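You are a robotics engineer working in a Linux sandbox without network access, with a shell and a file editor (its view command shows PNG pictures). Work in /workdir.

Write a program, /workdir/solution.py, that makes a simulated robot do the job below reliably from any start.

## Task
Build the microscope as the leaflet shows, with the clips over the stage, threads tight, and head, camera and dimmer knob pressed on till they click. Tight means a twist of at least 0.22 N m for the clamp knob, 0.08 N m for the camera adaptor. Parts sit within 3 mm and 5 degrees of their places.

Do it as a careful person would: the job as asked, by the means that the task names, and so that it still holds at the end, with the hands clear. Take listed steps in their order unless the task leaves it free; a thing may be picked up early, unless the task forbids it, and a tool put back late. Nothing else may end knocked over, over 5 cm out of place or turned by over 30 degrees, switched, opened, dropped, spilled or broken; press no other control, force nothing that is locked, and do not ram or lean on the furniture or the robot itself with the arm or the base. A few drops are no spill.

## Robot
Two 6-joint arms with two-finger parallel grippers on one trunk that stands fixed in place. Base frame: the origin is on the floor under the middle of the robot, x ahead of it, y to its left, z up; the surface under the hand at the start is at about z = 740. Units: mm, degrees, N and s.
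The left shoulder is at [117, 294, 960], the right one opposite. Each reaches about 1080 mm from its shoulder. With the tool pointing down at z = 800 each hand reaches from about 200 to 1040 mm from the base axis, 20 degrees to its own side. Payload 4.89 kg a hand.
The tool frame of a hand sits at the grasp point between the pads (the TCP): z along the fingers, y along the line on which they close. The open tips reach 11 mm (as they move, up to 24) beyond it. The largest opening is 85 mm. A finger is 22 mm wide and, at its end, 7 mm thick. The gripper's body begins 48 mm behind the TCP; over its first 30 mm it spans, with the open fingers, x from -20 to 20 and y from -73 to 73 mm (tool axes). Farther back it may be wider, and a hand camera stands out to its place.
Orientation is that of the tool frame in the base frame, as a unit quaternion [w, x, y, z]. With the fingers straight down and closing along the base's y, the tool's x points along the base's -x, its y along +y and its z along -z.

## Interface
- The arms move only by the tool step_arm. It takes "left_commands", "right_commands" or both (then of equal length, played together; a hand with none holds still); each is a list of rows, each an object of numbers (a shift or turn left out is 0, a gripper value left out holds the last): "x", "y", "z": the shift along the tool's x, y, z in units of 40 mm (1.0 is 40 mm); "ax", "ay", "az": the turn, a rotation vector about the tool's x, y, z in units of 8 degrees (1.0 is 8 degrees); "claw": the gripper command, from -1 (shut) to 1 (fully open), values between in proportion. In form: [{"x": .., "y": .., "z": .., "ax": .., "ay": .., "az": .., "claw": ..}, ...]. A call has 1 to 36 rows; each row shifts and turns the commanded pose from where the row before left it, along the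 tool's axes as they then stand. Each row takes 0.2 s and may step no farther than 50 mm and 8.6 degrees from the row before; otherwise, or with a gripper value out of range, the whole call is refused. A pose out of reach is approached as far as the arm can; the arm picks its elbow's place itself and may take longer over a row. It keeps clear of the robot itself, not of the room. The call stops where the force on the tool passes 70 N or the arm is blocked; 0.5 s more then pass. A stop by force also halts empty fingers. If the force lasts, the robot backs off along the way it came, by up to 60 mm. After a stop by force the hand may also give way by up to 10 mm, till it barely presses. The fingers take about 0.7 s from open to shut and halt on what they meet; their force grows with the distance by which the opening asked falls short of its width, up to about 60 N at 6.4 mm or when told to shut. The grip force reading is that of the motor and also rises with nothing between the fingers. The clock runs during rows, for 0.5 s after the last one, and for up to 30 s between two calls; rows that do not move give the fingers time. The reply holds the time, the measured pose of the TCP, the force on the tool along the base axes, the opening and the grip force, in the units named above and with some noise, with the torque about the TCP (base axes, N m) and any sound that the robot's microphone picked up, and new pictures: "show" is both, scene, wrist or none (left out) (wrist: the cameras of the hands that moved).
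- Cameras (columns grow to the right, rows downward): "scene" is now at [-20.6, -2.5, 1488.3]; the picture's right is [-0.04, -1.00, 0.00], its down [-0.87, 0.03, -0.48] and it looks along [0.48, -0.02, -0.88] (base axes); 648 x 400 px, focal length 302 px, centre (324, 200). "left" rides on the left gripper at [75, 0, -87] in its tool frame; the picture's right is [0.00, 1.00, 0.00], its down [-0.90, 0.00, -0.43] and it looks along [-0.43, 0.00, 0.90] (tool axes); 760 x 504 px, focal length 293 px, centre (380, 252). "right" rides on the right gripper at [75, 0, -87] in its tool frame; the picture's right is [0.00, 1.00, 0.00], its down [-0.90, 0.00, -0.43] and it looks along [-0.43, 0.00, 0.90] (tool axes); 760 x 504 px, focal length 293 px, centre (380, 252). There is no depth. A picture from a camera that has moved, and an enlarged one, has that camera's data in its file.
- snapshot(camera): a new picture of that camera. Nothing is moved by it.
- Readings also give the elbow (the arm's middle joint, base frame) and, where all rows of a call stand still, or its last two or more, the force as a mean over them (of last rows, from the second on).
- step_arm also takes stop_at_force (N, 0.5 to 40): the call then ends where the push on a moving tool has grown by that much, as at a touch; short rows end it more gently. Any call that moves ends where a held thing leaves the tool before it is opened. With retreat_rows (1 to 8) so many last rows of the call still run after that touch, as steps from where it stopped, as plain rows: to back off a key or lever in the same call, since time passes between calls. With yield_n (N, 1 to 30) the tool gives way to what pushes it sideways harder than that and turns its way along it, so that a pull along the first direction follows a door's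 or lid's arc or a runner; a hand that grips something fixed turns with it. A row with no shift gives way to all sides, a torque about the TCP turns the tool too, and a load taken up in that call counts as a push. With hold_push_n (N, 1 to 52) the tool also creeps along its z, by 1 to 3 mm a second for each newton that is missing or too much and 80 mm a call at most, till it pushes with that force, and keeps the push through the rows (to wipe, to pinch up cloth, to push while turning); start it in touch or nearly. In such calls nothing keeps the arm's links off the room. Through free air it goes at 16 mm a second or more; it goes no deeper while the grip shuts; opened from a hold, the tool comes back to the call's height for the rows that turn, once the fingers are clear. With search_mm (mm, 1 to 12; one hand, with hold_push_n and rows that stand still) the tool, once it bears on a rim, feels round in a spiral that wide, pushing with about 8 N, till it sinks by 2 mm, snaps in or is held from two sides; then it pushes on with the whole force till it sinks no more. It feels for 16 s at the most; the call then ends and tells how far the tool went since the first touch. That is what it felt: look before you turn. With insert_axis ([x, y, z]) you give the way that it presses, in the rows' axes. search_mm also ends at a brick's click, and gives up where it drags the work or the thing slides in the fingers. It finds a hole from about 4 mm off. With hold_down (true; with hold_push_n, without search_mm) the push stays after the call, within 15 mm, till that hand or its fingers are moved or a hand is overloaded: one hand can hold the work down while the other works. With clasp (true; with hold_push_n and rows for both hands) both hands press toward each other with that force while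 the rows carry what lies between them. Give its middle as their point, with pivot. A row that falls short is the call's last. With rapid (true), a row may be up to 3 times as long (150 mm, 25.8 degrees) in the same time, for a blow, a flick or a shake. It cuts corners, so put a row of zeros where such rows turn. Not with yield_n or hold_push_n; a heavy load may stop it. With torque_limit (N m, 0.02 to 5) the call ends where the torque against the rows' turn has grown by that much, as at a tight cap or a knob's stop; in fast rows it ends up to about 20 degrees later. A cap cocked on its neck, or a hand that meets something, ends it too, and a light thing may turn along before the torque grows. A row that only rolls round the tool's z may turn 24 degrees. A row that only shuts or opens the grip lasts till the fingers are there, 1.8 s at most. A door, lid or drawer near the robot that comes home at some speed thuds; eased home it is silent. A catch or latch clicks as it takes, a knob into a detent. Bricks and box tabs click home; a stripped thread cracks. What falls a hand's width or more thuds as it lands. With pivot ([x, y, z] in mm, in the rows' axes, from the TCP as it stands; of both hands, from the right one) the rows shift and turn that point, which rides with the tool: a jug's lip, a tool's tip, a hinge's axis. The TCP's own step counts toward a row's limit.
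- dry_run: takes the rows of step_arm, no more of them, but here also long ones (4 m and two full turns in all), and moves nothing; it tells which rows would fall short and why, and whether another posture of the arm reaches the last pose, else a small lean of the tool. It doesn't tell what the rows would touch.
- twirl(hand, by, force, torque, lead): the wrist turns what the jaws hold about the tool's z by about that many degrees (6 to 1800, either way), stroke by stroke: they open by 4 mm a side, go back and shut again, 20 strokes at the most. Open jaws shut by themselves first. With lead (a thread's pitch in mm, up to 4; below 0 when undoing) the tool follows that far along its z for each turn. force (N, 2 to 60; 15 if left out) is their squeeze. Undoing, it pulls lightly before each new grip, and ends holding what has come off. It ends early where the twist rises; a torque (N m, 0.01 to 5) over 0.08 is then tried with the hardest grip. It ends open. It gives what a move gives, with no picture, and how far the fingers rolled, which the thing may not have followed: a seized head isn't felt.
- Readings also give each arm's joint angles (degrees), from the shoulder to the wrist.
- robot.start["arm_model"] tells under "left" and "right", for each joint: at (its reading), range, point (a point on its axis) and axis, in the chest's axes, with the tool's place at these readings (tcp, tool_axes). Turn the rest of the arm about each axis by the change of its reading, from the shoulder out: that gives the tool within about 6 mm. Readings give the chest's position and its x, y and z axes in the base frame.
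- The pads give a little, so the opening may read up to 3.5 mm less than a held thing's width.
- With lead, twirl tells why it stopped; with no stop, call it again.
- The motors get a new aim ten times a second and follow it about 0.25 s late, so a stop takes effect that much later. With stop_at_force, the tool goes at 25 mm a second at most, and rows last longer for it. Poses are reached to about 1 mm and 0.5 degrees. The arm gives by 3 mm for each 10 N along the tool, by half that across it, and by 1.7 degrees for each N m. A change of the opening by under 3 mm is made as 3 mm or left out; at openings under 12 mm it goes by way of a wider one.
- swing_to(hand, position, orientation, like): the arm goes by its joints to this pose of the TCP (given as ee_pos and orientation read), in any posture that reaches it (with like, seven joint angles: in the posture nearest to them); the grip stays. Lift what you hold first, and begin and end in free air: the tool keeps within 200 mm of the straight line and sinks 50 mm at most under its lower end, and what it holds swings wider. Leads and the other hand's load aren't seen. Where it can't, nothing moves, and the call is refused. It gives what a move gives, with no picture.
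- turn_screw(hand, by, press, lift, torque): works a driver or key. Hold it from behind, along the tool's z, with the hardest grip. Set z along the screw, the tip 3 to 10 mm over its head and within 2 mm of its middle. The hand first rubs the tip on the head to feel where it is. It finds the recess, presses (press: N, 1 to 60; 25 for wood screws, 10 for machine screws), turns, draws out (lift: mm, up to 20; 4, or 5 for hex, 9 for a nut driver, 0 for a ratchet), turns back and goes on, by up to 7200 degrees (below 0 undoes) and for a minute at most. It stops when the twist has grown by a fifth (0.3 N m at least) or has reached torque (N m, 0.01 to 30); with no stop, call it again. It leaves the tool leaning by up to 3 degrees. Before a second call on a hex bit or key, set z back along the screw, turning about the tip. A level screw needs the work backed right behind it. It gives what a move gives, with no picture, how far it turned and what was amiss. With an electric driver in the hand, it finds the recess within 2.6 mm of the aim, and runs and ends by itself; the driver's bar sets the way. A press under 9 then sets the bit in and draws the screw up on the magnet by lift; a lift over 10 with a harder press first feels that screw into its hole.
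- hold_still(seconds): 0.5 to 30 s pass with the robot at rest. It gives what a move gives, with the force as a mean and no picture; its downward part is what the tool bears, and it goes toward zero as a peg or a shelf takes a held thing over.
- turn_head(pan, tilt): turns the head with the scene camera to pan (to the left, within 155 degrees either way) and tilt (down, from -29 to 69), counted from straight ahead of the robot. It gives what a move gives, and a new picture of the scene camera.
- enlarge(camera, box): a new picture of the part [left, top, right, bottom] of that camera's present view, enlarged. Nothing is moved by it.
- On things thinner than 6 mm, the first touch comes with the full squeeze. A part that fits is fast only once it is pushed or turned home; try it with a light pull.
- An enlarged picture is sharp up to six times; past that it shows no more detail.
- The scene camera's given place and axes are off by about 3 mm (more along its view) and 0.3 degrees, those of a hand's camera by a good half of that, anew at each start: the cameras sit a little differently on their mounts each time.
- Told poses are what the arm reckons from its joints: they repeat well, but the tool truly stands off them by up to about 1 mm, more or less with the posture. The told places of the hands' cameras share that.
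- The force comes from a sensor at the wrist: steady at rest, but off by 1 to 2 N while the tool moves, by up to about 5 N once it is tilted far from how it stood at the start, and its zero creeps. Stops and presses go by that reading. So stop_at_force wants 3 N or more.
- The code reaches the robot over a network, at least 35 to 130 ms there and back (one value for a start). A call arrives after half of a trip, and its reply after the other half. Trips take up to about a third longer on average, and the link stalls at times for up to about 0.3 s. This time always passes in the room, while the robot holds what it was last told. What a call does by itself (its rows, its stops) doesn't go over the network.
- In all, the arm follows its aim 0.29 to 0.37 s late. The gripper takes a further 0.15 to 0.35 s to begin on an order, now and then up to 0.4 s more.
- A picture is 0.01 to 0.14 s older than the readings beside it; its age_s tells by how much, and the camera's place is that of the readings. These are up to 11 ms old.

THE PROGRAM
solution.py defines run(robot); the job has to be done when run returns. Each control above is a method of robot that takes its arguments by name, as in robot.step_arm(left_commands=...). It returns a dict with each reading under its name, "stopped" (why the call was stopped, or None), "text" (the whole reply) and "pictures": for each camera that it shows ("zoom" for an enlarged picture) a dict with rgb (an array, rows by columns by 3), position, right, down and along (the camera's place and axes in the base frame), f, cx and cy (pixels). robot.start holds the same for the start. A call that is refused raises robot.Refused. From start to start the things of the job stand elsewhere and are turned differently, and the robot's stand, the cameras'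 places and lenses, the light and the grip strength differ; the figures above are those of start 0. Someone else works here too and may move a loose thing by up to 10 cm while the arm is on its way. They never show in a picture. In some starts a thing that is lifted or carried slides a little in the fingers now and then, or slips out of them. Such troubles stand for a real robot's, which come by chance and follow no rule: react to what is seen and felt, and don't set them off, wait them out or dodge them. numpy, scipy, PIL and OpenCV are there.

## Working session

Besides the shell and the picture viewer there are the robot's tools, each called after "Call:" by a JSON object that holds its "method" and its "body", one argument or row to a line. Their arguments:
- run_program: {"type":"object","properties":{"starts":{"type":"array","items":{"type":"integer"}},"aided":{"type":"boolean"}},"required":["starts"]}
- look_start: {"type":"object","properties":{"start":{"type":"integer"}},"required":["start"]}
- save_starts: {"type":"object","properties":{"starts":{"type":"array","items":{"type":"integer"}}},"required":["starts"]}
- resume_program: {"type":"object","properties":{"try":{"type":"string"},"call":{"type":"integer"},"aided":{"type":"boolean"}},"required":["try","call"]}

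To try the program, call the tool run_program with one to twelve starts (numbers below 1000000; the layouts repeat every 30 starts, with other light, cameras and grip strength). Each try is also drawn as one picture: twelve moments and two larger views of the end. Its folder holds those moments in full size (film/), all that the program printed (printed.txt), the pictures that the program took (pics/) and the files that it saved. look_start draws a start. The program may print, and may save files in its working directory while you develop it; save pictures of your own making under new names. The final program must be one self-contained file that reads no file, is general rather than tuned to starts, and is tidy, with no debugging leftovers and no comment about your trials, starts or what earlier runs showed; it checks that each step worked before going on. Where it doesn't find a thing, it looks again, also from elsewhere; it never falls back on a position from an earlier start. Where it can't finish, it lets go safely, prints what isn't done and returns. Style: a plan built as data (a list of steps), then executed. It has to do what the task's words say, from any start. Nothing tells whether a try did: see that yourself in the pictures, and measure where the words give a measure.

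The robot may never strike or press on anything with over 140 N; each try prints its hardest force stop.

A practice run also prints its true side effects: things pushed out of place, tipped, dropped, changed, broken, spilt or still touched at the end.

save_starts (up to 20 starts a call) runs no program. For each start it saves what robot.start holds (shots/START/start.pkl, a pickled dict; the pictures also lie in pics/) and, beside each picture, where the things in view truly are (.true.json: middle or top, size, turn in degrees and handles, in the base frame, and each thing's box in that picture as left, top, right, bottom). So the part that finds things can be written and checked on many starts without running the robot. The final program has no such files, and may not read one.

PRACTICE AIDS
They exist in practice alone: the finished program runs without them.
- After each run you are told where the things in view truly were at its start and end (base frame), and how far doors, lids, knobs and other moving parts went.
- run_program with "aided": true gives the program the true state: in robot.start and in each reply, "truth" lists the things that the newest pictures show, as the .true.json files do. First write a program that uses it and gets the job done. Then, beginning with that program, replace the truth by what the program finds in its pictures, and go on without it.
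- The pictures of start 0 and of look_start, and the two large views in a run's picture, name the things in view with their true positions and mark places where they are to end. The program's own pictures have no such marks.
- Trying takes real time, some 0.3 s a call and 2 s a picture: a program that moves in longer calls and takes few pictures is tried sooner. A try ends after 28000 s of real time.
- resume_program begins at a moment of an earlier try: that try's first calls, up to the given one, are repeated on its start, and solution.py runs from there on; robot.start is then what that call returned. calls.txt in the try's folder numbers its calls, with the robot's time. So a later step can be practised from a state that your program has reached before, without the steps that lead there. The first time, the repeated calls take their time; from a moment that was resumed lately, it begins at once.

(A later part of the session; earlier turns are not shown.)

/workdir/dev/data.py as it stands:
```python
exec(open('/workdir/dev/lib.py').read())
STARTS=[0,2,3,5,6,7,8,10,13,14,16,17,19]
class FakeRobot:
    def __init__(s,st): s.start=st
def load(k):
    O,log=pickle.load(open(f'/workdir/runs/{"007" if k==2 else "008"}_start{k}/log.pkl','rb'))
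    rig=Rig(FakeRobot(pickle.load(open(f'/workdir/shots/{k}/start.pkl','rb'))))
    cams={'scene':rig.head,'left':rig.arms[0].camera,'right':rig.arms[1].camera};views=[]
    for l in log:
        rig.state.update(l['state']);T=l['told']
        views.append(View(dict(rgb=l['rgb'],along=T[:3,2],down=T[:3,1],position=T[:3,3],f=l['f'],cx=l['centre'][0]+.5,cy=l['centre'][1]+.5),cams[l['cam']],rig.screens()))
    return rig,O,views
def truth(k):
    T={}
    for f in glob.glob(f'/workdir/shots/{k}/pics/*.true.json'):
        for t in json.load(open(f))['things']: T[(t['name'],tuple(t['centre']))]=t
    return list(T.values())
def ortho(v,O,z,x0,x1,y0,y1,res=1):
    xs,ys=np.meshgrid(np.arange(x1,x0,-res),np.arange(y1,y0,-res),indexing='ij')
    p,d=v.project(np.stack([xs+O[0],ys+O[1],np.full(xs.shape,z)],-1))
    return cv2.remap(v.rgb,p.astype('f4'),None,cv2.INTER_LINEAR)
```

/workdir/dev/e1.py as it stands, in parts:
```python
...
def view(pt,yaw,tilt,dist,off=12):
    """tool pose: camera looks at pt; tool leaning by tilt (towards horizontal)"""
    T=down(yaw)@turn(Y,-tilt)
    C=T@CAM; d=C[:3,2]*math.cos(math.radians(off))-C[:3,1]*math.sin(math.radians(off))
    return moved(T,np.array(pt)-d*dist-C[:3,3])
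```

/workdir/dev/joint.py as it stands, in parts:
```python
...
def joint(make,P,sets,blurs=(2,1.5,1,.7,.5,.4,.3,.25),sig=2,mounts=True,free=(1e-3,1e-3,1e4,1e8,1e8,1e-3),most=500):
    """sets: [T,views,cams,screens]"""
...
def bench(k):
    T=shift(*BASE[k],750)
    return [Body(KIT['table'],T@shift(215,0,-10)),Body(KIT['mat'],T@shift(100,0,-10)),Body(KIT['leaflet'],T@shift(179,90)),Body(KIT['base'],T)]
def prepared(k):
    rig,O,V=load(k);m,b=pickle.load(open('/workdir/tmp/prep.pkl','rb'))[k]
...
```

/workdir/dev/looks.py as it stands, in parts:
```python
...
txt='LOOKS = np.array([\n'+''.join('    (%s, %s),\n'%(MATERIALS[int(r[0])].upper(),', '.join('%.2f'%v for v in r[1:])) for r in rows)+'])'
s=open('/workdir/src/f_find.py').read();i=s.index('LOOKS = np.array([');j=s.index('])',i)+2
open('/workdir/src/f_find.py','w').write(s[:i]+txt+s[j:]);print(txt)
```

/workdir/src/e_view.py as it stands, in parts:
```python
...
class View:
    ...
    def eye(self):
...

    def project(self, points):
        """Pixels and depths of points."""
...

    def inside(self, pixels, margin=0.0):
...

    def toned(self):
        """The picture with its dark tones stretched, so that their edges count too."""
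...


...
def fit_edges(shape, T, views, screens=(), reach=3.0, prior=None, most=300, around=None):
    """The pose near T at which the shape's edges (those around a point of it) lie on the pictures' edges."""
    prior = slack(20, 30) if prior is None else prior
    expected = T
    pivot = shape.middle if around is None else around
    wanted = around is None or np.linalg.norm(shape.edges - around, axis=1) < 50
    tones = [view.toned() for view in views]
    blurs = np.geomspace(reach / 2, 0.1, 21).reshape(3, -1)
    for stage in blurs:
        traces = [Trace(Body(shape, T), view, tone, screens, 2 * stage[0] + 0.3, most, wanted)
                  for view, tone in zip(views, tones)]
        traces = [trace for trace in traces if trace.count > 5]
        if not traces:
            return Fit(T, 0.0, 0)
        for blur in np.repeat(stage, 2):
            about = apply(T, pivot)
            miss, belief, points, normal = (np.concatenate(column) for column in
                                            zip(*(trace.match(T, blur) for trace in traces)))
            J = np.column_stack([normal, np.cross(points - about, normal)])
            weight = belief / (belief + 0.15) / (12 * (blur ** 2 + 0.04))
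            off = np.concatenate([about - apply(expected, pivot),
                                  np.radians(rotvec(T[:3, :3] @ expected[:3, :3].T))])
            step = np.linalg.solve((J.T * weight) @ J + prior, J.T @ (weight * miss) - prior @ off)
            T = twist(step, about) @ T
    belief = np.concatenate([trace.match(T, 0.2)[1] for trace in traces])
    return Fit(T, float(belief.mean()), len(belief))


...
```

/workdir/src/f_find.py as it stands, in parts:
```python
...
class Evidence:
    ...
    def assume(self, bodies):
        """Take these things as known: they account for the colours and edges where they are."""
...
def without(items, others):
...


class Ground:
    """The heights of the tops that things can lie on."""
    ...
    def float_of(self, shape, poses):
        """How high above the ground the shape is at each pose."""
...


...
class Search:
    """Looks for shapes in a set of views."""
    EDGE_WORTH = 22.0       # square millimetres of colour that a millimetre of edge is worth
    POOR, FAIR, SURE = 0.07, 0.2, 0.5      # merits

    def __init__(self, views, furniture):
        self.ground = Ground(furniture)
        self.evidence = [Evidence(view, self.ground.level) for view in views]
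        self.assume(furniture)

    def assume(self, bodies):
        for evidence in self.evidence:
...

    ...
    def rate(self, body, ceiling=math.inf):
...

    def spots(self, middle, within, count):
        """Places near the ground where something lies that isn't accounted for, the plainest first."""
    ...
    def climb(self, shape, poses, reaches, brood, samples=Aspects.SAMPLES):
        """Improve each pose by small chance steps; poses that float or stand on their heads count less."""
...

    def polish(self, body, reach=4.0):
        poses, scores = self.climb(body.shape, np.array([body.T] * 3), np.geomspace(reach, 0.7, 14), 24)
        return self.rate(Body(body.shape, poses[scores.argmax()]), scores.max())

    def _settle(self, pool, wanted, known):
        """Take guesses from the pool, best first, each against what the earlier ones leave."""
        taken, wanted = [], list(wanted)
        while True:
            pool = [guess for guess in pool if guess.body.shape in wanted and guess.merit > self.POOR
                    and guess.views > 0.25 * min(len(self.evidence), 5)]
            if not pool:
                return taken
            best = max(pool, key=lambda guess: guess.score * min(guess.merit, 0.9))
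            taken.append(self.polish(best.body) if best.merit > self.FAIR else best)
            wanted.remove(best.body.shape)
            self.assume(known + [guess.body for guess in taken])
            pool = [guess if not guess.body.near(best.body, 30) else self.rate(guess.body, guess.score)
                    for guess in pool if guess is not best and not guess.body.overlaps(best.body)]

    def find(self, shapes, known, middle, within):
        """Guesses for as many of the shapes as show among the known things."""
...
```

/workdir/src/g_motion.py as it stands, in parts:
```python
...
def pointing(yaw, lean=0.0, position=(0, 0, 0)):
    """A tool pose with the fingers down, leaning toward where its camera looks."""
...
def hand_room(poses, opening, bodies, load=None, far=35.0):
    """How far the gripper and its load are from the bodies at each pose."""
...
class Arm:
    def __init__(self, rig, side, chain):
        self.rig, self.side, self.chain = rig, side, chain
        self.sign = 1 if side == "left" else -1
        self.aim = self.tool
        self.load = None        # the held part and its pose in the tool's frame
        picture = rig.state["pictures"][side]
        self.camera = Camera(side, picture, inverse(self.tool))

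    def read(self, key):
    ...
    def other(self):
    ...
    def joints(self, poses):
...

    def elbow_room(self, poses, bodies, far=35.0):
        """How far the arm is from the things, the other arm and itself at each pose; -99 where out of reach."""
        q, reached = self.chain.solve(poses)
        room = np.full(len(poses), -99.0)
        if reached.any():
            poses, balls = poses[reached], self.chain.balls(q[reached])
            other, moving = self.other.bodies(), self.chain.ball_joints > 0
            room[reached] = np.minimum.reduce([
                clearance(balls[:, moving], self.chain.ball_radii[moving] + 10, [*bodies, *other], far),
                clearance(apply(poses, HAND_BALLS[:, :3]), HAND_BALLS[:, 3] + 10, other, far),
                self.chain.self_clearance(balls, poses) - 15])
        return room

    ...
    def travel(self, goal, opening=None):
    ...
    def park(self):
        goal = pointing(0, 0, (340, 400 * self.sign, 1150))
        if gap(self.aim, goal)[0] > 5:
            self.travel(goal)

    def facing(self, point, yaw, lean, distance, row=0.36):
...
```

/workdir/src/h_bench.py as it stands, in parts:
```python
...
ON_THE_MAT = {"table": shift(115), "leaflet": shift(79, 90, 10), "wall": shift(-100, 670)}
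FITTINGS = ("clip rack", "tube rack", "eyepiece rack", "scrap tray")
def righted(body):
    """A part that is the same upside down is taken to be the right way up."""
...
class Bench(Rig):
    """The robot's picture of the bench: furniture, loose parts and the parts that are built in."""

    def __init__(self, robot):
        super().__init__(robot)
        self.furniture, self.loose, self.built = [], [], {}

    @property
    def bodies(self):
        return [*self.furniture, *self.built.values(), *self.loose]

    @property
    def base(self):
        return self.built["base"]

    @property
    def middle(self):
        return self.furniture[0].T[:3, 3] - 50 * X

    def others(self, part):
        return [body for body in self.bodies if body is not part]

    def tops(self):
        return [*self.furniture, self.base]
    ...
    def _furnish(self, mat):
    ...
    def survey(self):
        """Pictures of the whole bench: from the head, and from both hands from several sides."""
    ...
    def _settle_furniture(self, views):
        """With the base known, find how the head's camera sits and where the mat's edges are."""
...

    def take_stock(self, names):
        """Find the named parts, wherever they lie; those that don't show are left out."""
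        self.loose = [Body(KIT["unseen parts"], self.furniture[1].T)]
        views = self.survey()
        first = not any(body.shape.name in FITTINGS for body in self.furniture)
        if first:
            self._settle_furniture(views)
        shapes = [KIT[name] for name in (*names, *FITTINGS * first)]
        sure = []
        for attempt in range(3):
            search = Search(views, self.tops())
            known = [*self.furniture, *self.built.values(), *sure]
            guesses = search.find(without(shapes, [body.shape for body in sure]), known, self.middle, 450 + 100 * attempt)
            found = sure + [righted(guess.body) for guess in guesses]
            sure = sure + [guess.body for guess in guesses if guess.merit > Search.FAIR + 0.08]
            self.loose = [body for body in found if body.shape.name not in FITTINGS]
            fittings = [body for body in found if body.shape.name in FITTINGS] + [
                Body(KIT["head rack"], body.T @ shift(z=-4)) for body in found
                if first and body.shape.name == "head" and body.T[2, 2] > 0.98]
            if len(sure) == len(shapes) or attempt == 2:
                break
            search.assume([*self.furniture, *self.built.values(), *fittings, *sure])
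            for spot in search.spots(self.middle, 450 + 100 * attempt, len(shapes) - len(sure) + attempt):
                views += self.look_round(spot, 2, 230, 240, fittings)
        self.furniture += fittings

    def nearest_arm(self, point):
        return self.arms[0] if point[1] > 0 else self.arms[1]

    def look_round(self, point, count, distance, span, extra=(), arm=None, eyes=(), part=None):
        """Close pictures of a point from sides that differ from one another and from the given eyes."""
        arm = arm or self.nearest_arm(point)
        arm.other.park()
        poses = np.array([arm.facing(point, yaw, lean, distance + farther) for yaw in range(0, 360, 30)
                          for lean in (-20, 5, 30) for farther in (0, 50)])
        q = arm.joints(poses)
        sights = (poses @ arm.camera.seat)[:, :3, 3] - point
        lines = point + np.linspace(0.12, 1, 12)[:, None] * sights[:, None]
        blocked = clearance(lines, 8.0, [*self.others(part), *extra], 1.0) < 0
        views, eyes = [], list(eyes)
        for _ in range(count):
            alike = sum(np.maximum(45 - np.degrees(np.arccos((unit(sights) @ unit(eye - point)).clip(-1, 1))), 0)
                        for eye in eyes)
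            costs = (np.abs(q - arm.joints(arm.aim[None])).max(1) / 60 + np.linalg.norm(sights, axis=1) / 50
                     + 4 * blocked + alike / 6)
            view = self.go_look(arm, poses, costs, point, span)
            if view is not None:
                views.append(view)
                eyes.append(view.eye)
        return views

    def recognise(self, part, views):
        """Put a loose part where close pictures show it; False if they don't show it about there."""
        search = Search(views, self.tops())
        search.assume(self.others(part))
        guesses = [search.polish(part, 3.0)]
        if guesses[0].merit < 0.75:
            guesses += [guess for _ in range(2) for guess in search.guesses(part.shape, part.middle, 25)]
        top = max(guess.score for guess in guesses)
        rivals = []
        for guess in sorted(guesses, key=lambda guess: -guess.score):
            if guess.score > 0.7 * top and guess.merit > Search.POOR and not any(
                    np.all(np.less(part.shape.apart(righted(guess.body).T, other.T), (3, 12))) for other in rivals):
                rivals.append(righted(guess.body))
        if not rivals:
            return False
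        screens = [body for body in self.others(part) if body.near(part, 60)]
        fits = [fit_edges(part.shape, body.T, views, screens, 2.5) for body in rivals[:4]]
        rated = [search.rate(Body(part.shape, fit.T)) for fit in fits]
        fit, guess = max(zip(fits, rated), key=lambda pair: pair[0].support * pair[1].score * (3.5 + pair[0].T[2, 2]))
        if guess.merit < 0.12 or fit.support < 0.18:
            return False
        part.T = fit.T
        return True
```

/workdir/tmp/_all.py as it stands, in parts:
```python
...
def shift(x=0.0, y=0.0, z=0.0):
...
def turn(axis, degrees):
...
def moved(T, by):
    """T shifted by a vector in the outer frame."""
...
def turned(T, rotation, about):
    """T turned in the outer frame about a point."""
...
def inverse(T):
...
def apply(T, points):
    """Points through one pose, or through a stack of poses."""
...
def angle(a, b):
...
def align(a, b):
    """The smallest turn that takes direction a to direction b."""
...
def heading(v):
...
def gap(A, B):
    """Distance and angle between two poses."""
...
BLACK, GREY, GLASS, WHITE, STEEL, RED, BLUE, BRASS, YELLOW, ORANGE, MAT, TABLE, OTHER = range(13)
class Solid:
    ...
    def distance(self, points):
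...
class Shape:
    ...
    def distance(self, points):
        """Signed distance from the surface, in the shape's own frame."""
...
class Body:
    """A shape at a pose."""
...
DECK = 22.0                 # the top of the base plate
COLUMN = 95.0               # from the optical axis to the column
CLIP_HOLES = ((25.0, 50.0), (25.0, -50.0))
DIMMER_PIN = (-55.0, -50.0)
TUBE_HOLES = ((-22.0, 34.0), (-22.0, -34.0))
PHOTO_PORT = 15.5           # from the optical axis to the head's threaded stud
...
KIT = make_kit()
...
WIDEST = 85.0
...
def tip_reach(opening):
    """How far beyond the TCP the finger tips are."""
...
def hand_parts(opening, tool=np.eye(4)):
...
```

```bash
cd /workdir && python - <<'E'
s=open('/workdir/src/f_find.py').read()
old=s[s.index("    def polish(self"):s.index("    def _settle(self")]
new='''    def polish(self, body):
        """The best pose near the body's own, its quarter turns and its nearest level rest."""
        shape = body.shape
        rests = np.concatenate([np.eye(4)[None], shape.rests])
        rest = rests[np.argmax(rests[:, 2, :3] @ body.T[2, :3])]
        starts = [body.T, turned(body.T, align(body.T[:3, :3] @ rest[2, :3], Z), body.middle)]
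        if shape.symmetry == 360:
            starts += [body.T @ turn(Z, spin) for spin in (90, 180, 270)]
        poses, scores = self.climb(shape, np.array(starts * 2), np.geomspace(5, 2, 5), 16, 48)
        poses, scores = self.climb(shape, poses[np.argsort(-scores)[:3]], np.geomspace(3, 0.7, 9), 24)
        guess = self.rate(Body(shape, poses[scores.argmax()]), scores.max())
        if guess.merit < self.SURE:
            fit = fit_edges(shape, guess.body.T, [evidence.view for evidence in self.evidence], reach=3.5, most=80)
            guess = max(guess, self.rate(Body(shape, fit.T)), key=lambda guess: guess.score)
        return guess

'''
s=s.replace(old,new)
s=s.replace("taken.append(self.polish(best.body) if best.merit > self.FAIR else best)","taken.append(self.polish(best.body))")
s=s.replace("POOR, FAIR, SURE = 0.07,","POOR, FAIR, SURE = 0.05,")
open('/workdir/src/f_find.py','w').write(s)
s=open('/workdir/src/e_view.py').read()
s=s.replace('''    tones = [view.toned() for view in views]
    blurs =''','''    views = [view for view in views if view.inside(view.project(apply(T, shape.skin))[0]).any()]
    tones = [view.toned() for view in views]
    blurs =''')
open('/workdir/src/e_view.py','w').write(s)
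s=open('/workdir/src/h_bench.py').read()
old=s[s.index("    def take_stock(self"):s.index("    def nearest_arm(")]
new='''    def _find_fittings(self, views):
        """Racks and tray stay where they are; the head hides the rack that it stands on."""
        large = [KIT[name] for name in (*FITTINGS, "head", "focus arm", "ring light", "zoom body", "stage plate")]
        for guess in Search(views, self.tops()).find(large, self.tops(), self.middle, 450):
            if guess.body.shape.name in FITTINGS and guess.merit > Search.FAIR:
                self.furniture.append(guess.body)
            elif guess.body.shape.name == "head" and guess.body.T[2, 2] > 0.98:
                yaw = turn(Z, heading(guess.body.T[:3, 0]))
                self.furniture.append(Body(KIT["head rack"], moved(yaw, (*guess.body.T[:2, 3], self.base.T[2, 3]))))

    def take_stock(self, names, views=()):
        """Find the named parts, wherever they lie; those that don't show are left out."""
        self.loose = [Body(KIT["unseen parts"], self.furniture[1].T)]
        views = [*views, *self.survey()]
        if len(self.furniture) == 1 + len(ON_THE_MAT):
            self._settle_furniture(views)
            self._find_fittings(views)
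        fixed, sure = [*self.furniture, *self.built.values()], []
        for attempt in range(3):
            search, within = Search(views, self.tops()), 450 + 100 * attempt
            missing = without([KIT[name] for name in names], [body.shape for body in sure])
            guesses = search.find(missing, fixed + sure, self.middle, within)
            self.loose = sure + [righted(guess.body) for guess in guesses]
            sure += [guess.body for guess in guesses if guess.merit > Search.FAIR + 0.05]
            if len(sure) == len(names) or attempt == 2 or attempt == 1 and len(self.loose) == len(names):
                return
            search.assume(fixed + sure)
            for spot in search.spots(self.middle, within, len(names) - len(sure) + 2 * attempt):
                views += self.look_round(spot, 2, 230, 240)

'''
s=s.replace(old,new)
s=s.replace("span, extra=(), arm=None","span, arm=None").replace("[*self.others(part), *extra]","self.others(part)")
s=s.replace('''        guesses = [search.polish(part, 3.0)]
        if guesses[0].merit < 0.75:
            guesses += [guess for _ in range(2) for guess in search.guesses(part.shape, part.middle, 25)]
''','''        guesses = [search.polish(part)]
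        for _ in range(1 if guesses[0].merit > Search.SURE else 3):
            guesses += search.guesses(part.shape, part.middle, 25)
''').replace("guess.score > 0.7 * top","guess.score > (0.7 if guess.merit > Search.FAIR else 0.5) * top").replace("for body in rivals[:4]]","for body in rivals[:6]]").replace("views, screens, 2.5) for","views, screens, 3.0) for")
open('/workdir/src/h_bench.py','w').write(s)
E
cat > src/i_grasp.py <<'E'


# ---------------------------------------------------------------------------
# Choosing how to take a part, so that it can also be put where it belongs
# ---------------------------------------------------------------------------

@dataclass(frozen=True)
class Hold:
    """Two opposite upright lines on a part that the pads may close on."""
    width: float
    low: float
    high: float
    across: tuple = tuple(range(0, 180, 15))    # headings of the closing line
    x: float = 0.0
    squeeze: float = 8.0                        # the opening is asked so much under the width
    cost: float = 0.0


HOLDS = {
    "dimmer knob": [Hold(20, 2, 14.3)],
    "stage plate": [Hold(56, 1, 11.3)],
    "stage clip": [Hold(14.4, 26.3, 35.3)],
    "long spacer": [Hold(34, 4, 38, (0, 90))],
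    "ring light": [Hold(22, 1, 11, (90,), 52), Hold(34, 2, 26, (90,), COLUMN, cost=3)],
    "short spacer": [Hold(34, 2, 14, (0, 90))],
    "focus arm": [Hold(28, 2, 18, (90,), 52), Hold(54.4, 2.5, 17.5, (90,), cost=3)],
    "column washer": [Hold(31.8, 0.6, 7.4)],
    "clamp knob": [Hold(33.7, 2, 19.4)],
    "zoom body": [Hold(54, 44, 70.5, (0,))],
    "head": [Hold(40, 12, 38.5, (90,), 15), Hold(74.5, 12, 38.5, (0,), -2.75, cost=1)],
    "camera adaptor": [Hold(28, 2, 23.5)],
    "camera": [Hold(36, 6, 34.6)],
    "eye tube": [Hold(28, 17, 37.4)],
    "eyepiece": [Hold(26, 16, 36)],
    "eye cup": [Hold(35, 8.1, 17.4, squeeze=4.0)],
}
STEEPEST = 62.0     # the most that the fingers may slant from straight down
BACK = 45.0         # how far behind its grasp the hand waits


@dataclass(eq=False)
class Grasp:
    """Tool poses in a part's frame that differ only by the side from which they come."""
    hold: Hold
    slant: float
    poses: np.ndarray
    cost: float


@cache
def grasps_of(shape):
    grasps = []
    for hold in HOLDS[shape.name]:
        line = np.linspace(hold.low, hold.high, 25)
        heights = np.unique(np.linspace(hold.low, hold.high, 7)[1:-1:2].round(1))
        for slant, height, bite in itertools.product(range(-165, 181, 15), heights, (1, 2.5, 4.5, 7.5, 12)):
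            T = pointing(0, slant, (0, 0, height)) @ shift(z=bite - tip_reach(hold.width))
            on_pad = apply(inverse(T), line[:, None] * Z) - (0, 0, tip_reach(hold.width))
            covered = ((np.abs(on_pad[:, 0]) < 10) & (on_pad[:, 2] < -0.7) & (on_pad[:, 2] > -34)).mean()
            covered *= hold.high - hold.low
            if covered >= 3.5:
                poses = np.array([shift(hold.x) @ turn(Z, across + side) @ T
                                  for across in hold.across for side in (-90, 90)])
                grasps.append(Grasp(hold, slant, poses, hold.cost + 36 / min(covered, 16) + 0.03 * covered))
    return grasps


def slant_of(poses):
    return np.degrees(np.arccos(np.clip(-poses[:, 2, 2], -1, 1)))


def slant_cost(slant):
    return slant / 30 + (slant / 45) ** 2


@dataclass
class Move:
    """How an arm is to take a part (grasp: the tool in the part's frame) and where it is to put it."""
    arm: Arm
    hold: Hold
    grasp: np.ndarray
    opening: float
    goal: np.ndarray
    cost: float


class Planner:
    """Finds the cheapest way to take a part and put it at one of some goals."""

    def __init__(self, bench, part, goals, rise):
        self.bench, self.part, self.goals, self.rise = bench, part, np.asarray(goals), rise
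        others = bench.others(part)
        self.floor = [body for body in others if body.shape.materials[0] in (MAT, TABLE)]
        self.things = [*without(others, self.floor), *bench.stand]

    def _self_room(self, grasp, poses):
        """How far the fingers, a little open, stay from the part itself."""
        points = apply(np.linalg.inv(poses), self.part.shape.edges[::2])
        return np.min([body.distance(points).min(1) for body in hand_parts(grasp.hold.width + 3)[::1]], 0)

    def _hand_costs(self, stops, opening):
        """What the nearness of things costs at each row of stops (the first is the deepest)."""
        costs = slant_cost(slant_of(stops[0]))
        costs[slant_of(stops[0]) > STEEPEST] = np.inf
        for poses, bodies, least, worth in [(stops[0], self.floor, 1.0, 2.5), (stops[0], self.things, 1.2, 5.0),
                                            *((poses, self.things, 1.2, 2.0) for poses in stops[1:])]:
            live = np.flatnonzero(np.isfinite(costs))
            if len(live):
                room = hand_room(poses[live], opening, bodies, far=12.0)
                costs[live] += np.where(room < least, np.inf, worth / np.maximum(room, 0.5) - worth / 12)
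        return costs

    def _arm_costs(self, arm, stops, costs):
        costs = costs + 0.002 * np.maximum(-arm.sign * stops[0][:, 1, 3] + 100, 0)
        for poses in (stops[0], stops[-1], stops[0] @ shift(z=-BACK - 15)):
            live = np.flatnonzero(np.isfinite(costs))
            if len(live):
                room = arm.elbow_room(poses[live], self.things + self.floor, alone=True)
                costs[live] += np.where(room < 4, np.inf, 6 / np.maximum(room, 1) - 6 / 35)
        return costs

    def _try(self, grasp, arms):
        width, count = grasp.hold.width, len(grasp.poses)
        picks = self.part.T @ grasp.poses
        lifts = [picks, picks @ shift(z=-15), picks @ shift(z=-BACK), shift(z=30) @ picks]
        openings = np.minimum([width + 14, width + 7], WIDEST)
        choices = np.array([self._hand_costs(lifts, opening) for opening in openings]) + [[0], [1.0]]
        pick_costs = choices.min(0) + self._hand_costs(lifts[:1], width) - slant_cost(slant_of(picks))
        live = np.flatnonzero(np.isfinite(pick_costs))
        if len(live):
            pick_costs[live[self._self_room(grasp, grasp.poses[live]) < 0.7]] = np.inf
            live = np.flatnonzero(np.isfinite(pick_costs))
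        if not len(live):
            return None
        puts = (self.goals[:, None] @ grasp.poses[live]).reshape(-1, 4, 4)
        _, firsts, copies = np.unique(puts.reshape(-1, 16).round(3) + 0.0, axis=0, return_index=True, return_inverse=True)
        lowers = [puts[firsts], puts[firsts] @ shift(z=-25), *(shift(z=self.rise * k) @ puts[firsts] for k in (0.5, 1))]
        put_costs = self._hand_costs(lowers, min(width + 7, WIDEST))
        best = None
        for arm in arms:
            costs = (self._arm_costs(arm, lowers, put_costs)[copies.ravel()].reshape(len(self.goals), -1)
                     + self._arm_costs(arm, lifts, pick_costs)[live]) + grasp.cost
            if np.isfinite(costs).any():
                rolls = arm.joints(puts[firsts])[copies.ravel(), 5].reshape(costs.shape) - arm.joints(picks[live])[:, 5]
                costs += np.abs(rolls) / 400 + 0.3 * (arm.load is None and arm.parked)
                goal, k = np.unravel_index(np.argmin(costs), costs.shape)
                if best is None or costs[goal, k] < best.cost:
                    best = Move(arm, grasp.hold, grasp.poses[live[k]], openings[choices[:, live[k]].argmin()],
                                self.goals[goal], costs[goal, k])
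        return best

    def best(self, steepest, arms):
        """The best Move whose fingers slant by no more than steepest where the part is put, or None."""
        options = []
        for grasp in grasps_of(self.part.shape):
            at_pick = slant_of(self.part.T @ grasp.poses).min()
            at_goal = slant_of((self.goals[:, None] @ grasp.poses).reshape(-1, 4, 4)).min()
            if at_pick <= STEEPEST and at_goal <= steepest + 3:
                options.append((grasp.cost + slant_cost(at_pick) + slant_cost(at_goal), grasp))
        best = None
        for bound, grasp in sorted(options, key=lambda option: option[0]):
            if best is not None and bound > best.cost - 0.7:
                break
            move = self._try(grasp, arms)
            if move is not None and (best is None or move.cost < best.cost):
                best = move
        return best
E
python - <<'E'
s=open('/workdir/src/g_motion.py').read()
s=s.replace("def elbow_room(self, poses, bodies, far=35.0):","def elbow_room(self, poses, bodies, far=35.0, alone=False):")
s=s.replace("other, moving = self.other.bodies(), self.chain.ball_joints > 0","other, moving = self.other.bodies(as_parked=alone), self.chain.ball_joints > 0")
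s=s.replace('''    def bodies(self):
        return self.chain.bodies(self.read("joint angles")[self.chain.moving]) + hand_parts(self.opening, self.tool)
''','''    @property
    def parked(self):
        return gap(self.aim, self.parking)[0] < 5

    def bodies(self, as_parked=False):
        if as_parked:
            return self.chain.bodies(self.joints(self.parking[None])[0]) + hand_parts(WIDEST, self.parking)
        return self.chain.bodies(self.read("joint angles")[self.chain.moving]) + hand_parts(self.opening, self.tool)
''')
s=s.replace('''        goal = pointing(0, 0, (340, 400 * self.sign, 1150))
        if gap(self.aim, goal)[0] > 5:
            self.travel(goal)
''','''        if not self.parked:
            self.travel(self.parking)
''').replace("        self.aim = self.tool\n        self.load = None ","        self.aim = self.tool\n        self.parking = pointing(0, 0, (340, 400 * self.sign, 1150))\n        self.load = None ")
open('/workdir/src/g_motion.py','w').write(s)
s=open('/workdir/src/i_grasp.py').read()
s=s.replace("[::1]]","]").replace("width, count = grasp.hold.width, len(grasp.poses)","width = grasp.hold.width").replace("(arm.load is None and arm.parked)","arm.parked")
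open('/workdir/src/i_grasp.py','w').write(s)
E
cat > src/j_plan.py <<'E'


# ---------------------------------------------------------------------------
# The plan: the leaflet's steps, in its order
# ---------------------------------------------------------------------------

@dataclass(eq=False)
class Step:
    name: str
    onto: str               # the earlier step whose part takes this one
    seat: np.ndarray        # its pose in the finished microscope
    depth: float            # how far it goes on or in after the first touch
    part: str = ""
    press: bool = False     # it has to click
    torque: float = 0.0     # it has to be screwed this tight, N m
    slant: float = 50.0     # how far from upright the fingers may hold it

    def __post_init__(self):
        self.shape = KIT[self.part or self.name]


def make_plan():
    head = DECK + 128
    sides = tuple(zip(("left", "right"), CLIP_HOLES, TUBE_HOLES))
    return [
        Step("dimmer knob", "base", shift(*DIMMER_PIN, DECK), 10, press=True, slant=0),
        Step("stage plate", "base", shift(z=DECK - 3), 3, slant=30),
        *(Step(f"{side} stage clip", "base", shift(*hole, DECK - 14) @ turn(Z, heading(hole) + 180), 14,
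               "stage clip", slant=60) for side, hole, _ in sides),
        Step("long spacer", "base", shift(COLUMN, 0, DECK), 120, slant=60),
        Step("ring light", "base", shift(z=DECK + 40), 80),
        Step("short spacer", "base", shift(COLUMN, 0, DECK + 68), 52),
        Step("focus arm", "base", shift(z=DECK + 84), 36),
        Step("column washer", "base", shift(COLUMN, 0, DECK + 120), 20, slant=30),
        Step("clamp knob", "base", shift(COLUMN, 0, DECK + 128), 12, torque=0.22, slant=0),
        Step("zoom body", "focus arm", shift(z=DECK + 64), 29, slant=30),
        Step("head", "zoom body", shift(z=head), 10, press=True, slant=0),
        Step("camera adaptor", "head", shift(PHOTO_PORT, 0, head + 40.5), 8.5, torque=0.08, slant=0),
        Step("camera", "camera adaptor", shift(PHOTO_PORT, 0, head + 64.5), 10, press=True, slant=0),
        *(Step(f"{side} eye tube", "head", shift(*hole, head + 24.5), 16, "eye tube", slant=20)
          for side, _, hole in sides),
        *(Step(f"{side} eyepiece", f"{side} eye tube", shift(*hole, head + 47.5), 15, "eyepiece", slant=20)
          for side, _, hole in sides),
        *(Step(f"{side} eye cup", f"{side} eyepiece", shift(*hole, head + 74.6), 10, "eye cup", slant=20)
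          for side, _, hole in sides),
    ]


PLAN = make_plan()
E
cat > dev/plantest.py <<'E'
exec(open('/workdir/dev/joint.py').read())
for k in map(int,sys.argv[1:]):
    b=Bench(FakeRobot(pickle.load(open(f'/workdir/shots/{k}/start.pkl','rb'))));rig,V,F,B=prepared(k);del V
    b._furnish(F[1].T);b.built['base']=F[3]
    for n,T in pickle.load(open('tmp/found.pkl','rb'))[k]:
        (b.loose if KIT[n].tips else b.furniture).append(righted(Body(KIT[n],T)))
    for p in b.loose: p.T[2,3]-=Ground(b.tops()).float_of(p.shape,p.T[None])[0]*(p.shape.name not in('head',))
    for st in PLAN:
        p=[x for x in b.loose if x.shape is st.shape][0];t=time.time();goal=b.base.T@st.seat
        m=Planner(b,p,st.shape.copies(goal),st.depth+25).best(st.slant,b.arms)
        if m: print(k,st.name,round(angle(p.T[:3,2],Z)),m.arm.side,'cost %.1f open %d'%(m.cost,m.opening-m.hold.width),'slants',slant_of(np.array([p.T@m.grasp,m.goal@m.grasp])).round(),'tip z %.1f'%apply(m.grasp,[0,0,tip_reach(m.hold.width)])[2],'cam',round(heading((m.goal@m.grasp)[:3,0])),'%.1fs'%(time.time()-t))
        else: print(k,st.name,round(angle(p.T[:3,2],Z)),'NONE','%.1fs'%(time.time()-t))
        b.loose.remove(p);p.T=goal;b.built[st.name]=p
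E
OMP_NUM_THREADS=1 python dev/plantest.py 0 13 2>&1 | tail -42
```

```text
0 dimmer knob 0 right cost 5.8 open 14 slants [0. 0.] tip z 4.8 cam 105 1.2s
0 stage plate 0 right cost 8.2 open 14 slants [0. 0.] tip z 3.7 cam 180 3.4s
0 left stage clip 78 NONE 1.0s
0 right stage clip 91 NONE 1.8s
0 long spacer 1 left cost 7.0 open 14 slants [31. 30.] tip z 20.1 cam 180 4.1s
0 ring light 6 left cost 6.2 open 14 slants [6. 0.] tip z 1.5 cam 0 0.7s
0 short spacer 1 left cost 9.4 open 7 slants [16. 15.] tip z 4.8 cam 180 2.0s
0 focus arm 1 left cost 3.9 open 14 slants [1. 0.] tip z 3.7 cam 180 0.5s
0 column washer 32 NONE 2.8s
0 clamp knob 2 NONE 1.7s
0 zoom body 2 left cost 3.2 open 14 slants [2. 0.] tip z 54.1 cam 90 0.1s
0 head 1 right cost 3.1 open 14 slants [1. 0.] tip z 22.1 cam 180 0.2s
0 camera adaptor 87 NONE 0.2s
0 camera 1 right cost 3.3 open 14 slants [1. 0.] tip z 17.8 cam 75 0.4s
0 left eye tube 0 right cost 3.6 open 14 slants [0. 0.] tip z 22.0 cam 150 1.2s
0 right eye tube 5 left cost 5.9 open 14 slants [5. 0.] tip z 22.0 cam 30 4.6s
0 left eyepiece 2 right cost 4.9 open 14 slants [16. 15.] tip z 21.1 cam 105 4.4s
0 right eyepiece 1 right cost 3.7 open 14 slants [1. 0.] tip z 20.7 cam -135 1.5s
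0 left eye cup 1 right cost 4.9 open 14 slants [1. 0.] tip z 7.1 cam 0 1.2s
0 right eye cup 1 right cost 4.8 open 14 slants [1. 0.] tip z 7.1 cam -105 0.2s
13 dimmer knob 37 NONE 1.3s
13 stage plate 2 left cost 7.6 open 14 slants [2. 0.] tip z 3.7 cam -45 2.9s
13 left stage clip 88 NONE 0.4s
13 right stage clip 18 left cost 5.7 open 13 slants [18.  0.] tip z 25.3 cam -94 2.1s
13 long spacer 1 left cost 6.8 open 14 slants [29. 30.] tip z 20.1 cam -90 4.2s
13 ring light 3 right cost 7.0 open 14 slants [3. 0.] tip z 1.5 cam 0 1.3s
13 short spacer 1 left cost 7.2 open 14 slants [14. 15.] tip z 4.8 cam 180 1.7s
13 focus arm 3 left cost 3.5 open 14 slants [3. 0.] tip z 0.2 cam 180 0.1s
13 column washer 0 left cost 8.9 open 13 slants [0. 0.] tip z 0.7 cam 90 1.0s
13 clamp knob 0 left cost 3.8 open 14 slants [0. 0.] tip z 4.5 cam -165 1.0s
13 zoom body 1 right cost 3.2 open 14 slants [1. 0.] tip z 54.1 cam -90 0.2s
13 head 1 right cost 3.1 open 14 slants [1. 0.] tip z 22.1 cam 0 0.1s
13 camera adaptor 90 NONE 0.0s
13 camera 0 right cost 3.0 open 14 slants [0. 0.] tip z 17.8 cam -90 0.1s
13 left eye tube 1 right cost 3.6 open 14 slants [1. 0.] tip z 22.0 cam -30 1.2s
13 right eye tube 0 right cost 3.4 open 14 slants [0. 0.] tip z 22.0 cam -135 1.0s
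13 left eyepiece 0 right cost 4.9 open 14 slants [15. 15.] tip z 21.1 cam -45 2.9s
13 right eyepiece 2 right cost 3.6 open 14 slants [2. 0.] tip z 18.5 cam 15 0.4s
13 left eye cup 0 right cost 4.8 open 14 slants [0. 0.] tip z 7.1 cam -15 0.2s
13 right eye cup 0 right cost 6.0 open 14 slants [15. 15.] tip z 7.2 cam -120 1.3s
```

```bash
cd /workdir && ls && ls dev src runs && wc -l src/*.py dev/*.py
```

```text
dev
pics
runs
shots
solution.py
src
start0
tile.py
tmp
dev:
bad.py
build.py
data.py
det.py
dimfit.py
e1.py
joint.py
lib.py
looks.py
m1.py
margin.py
mkfound.py
pic.py
plantest.py
prep.py
r_cal.py
r_survey.py
rect.py
show1.py
show2.py
t.py
x.py

runs:
002_start1
003_start0
004_start1
004_start2
004_start3
004_start4
004_start5
004_start6
005_start0
006_start0
007_start0
007_start2
008_start0
008_start10
008_start13
008_start14
008_start16
008_start17
008_start19
008_start3
008_start5
008_start6
008_start7
008_start8
009_start10
009_start13
009_start17
009_start5

src:
a_geo.py
b_shape.py
c_kit.py
d_arm.py
e_view.py
f_find.py
g_motion.py
h_bench.py
i_grasp.py
j_plan.py
   112 src/a_geo.py
   303 src/b_shape.py
   102 src/c_kit.py
   141 src/d_arm.py
   201 src/e_view.py
   475 src/f_find.py
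   248 src/g_motion.py
   217 src/h_bench.py
   167 src/i_grasp.py
    49 src/j_plan.py
    12 dev/bad.py
     4 dev/build.py
    21 dev/data.py
    17 dev/det.py
    43 dev/dimfit.py
    38 dev/e1.py
    63 dev/joint.py
    21 dev/lib.py
    35 dev/looks.py
    12 dev/m1.py
    11 dev/margin.py
    16 dev/mkfound.py
    14 dev/pic.py
    13 dev/plantest.py
    21 dev/prep.py
    25 dev/r_cal.py
    35 dev/r_survey.py
    17 dev/rect.py
    10 dev/show1.py
     7 dev/show2.py
    17 dev/t.py
    31 dev/x.py
  2498 total
```

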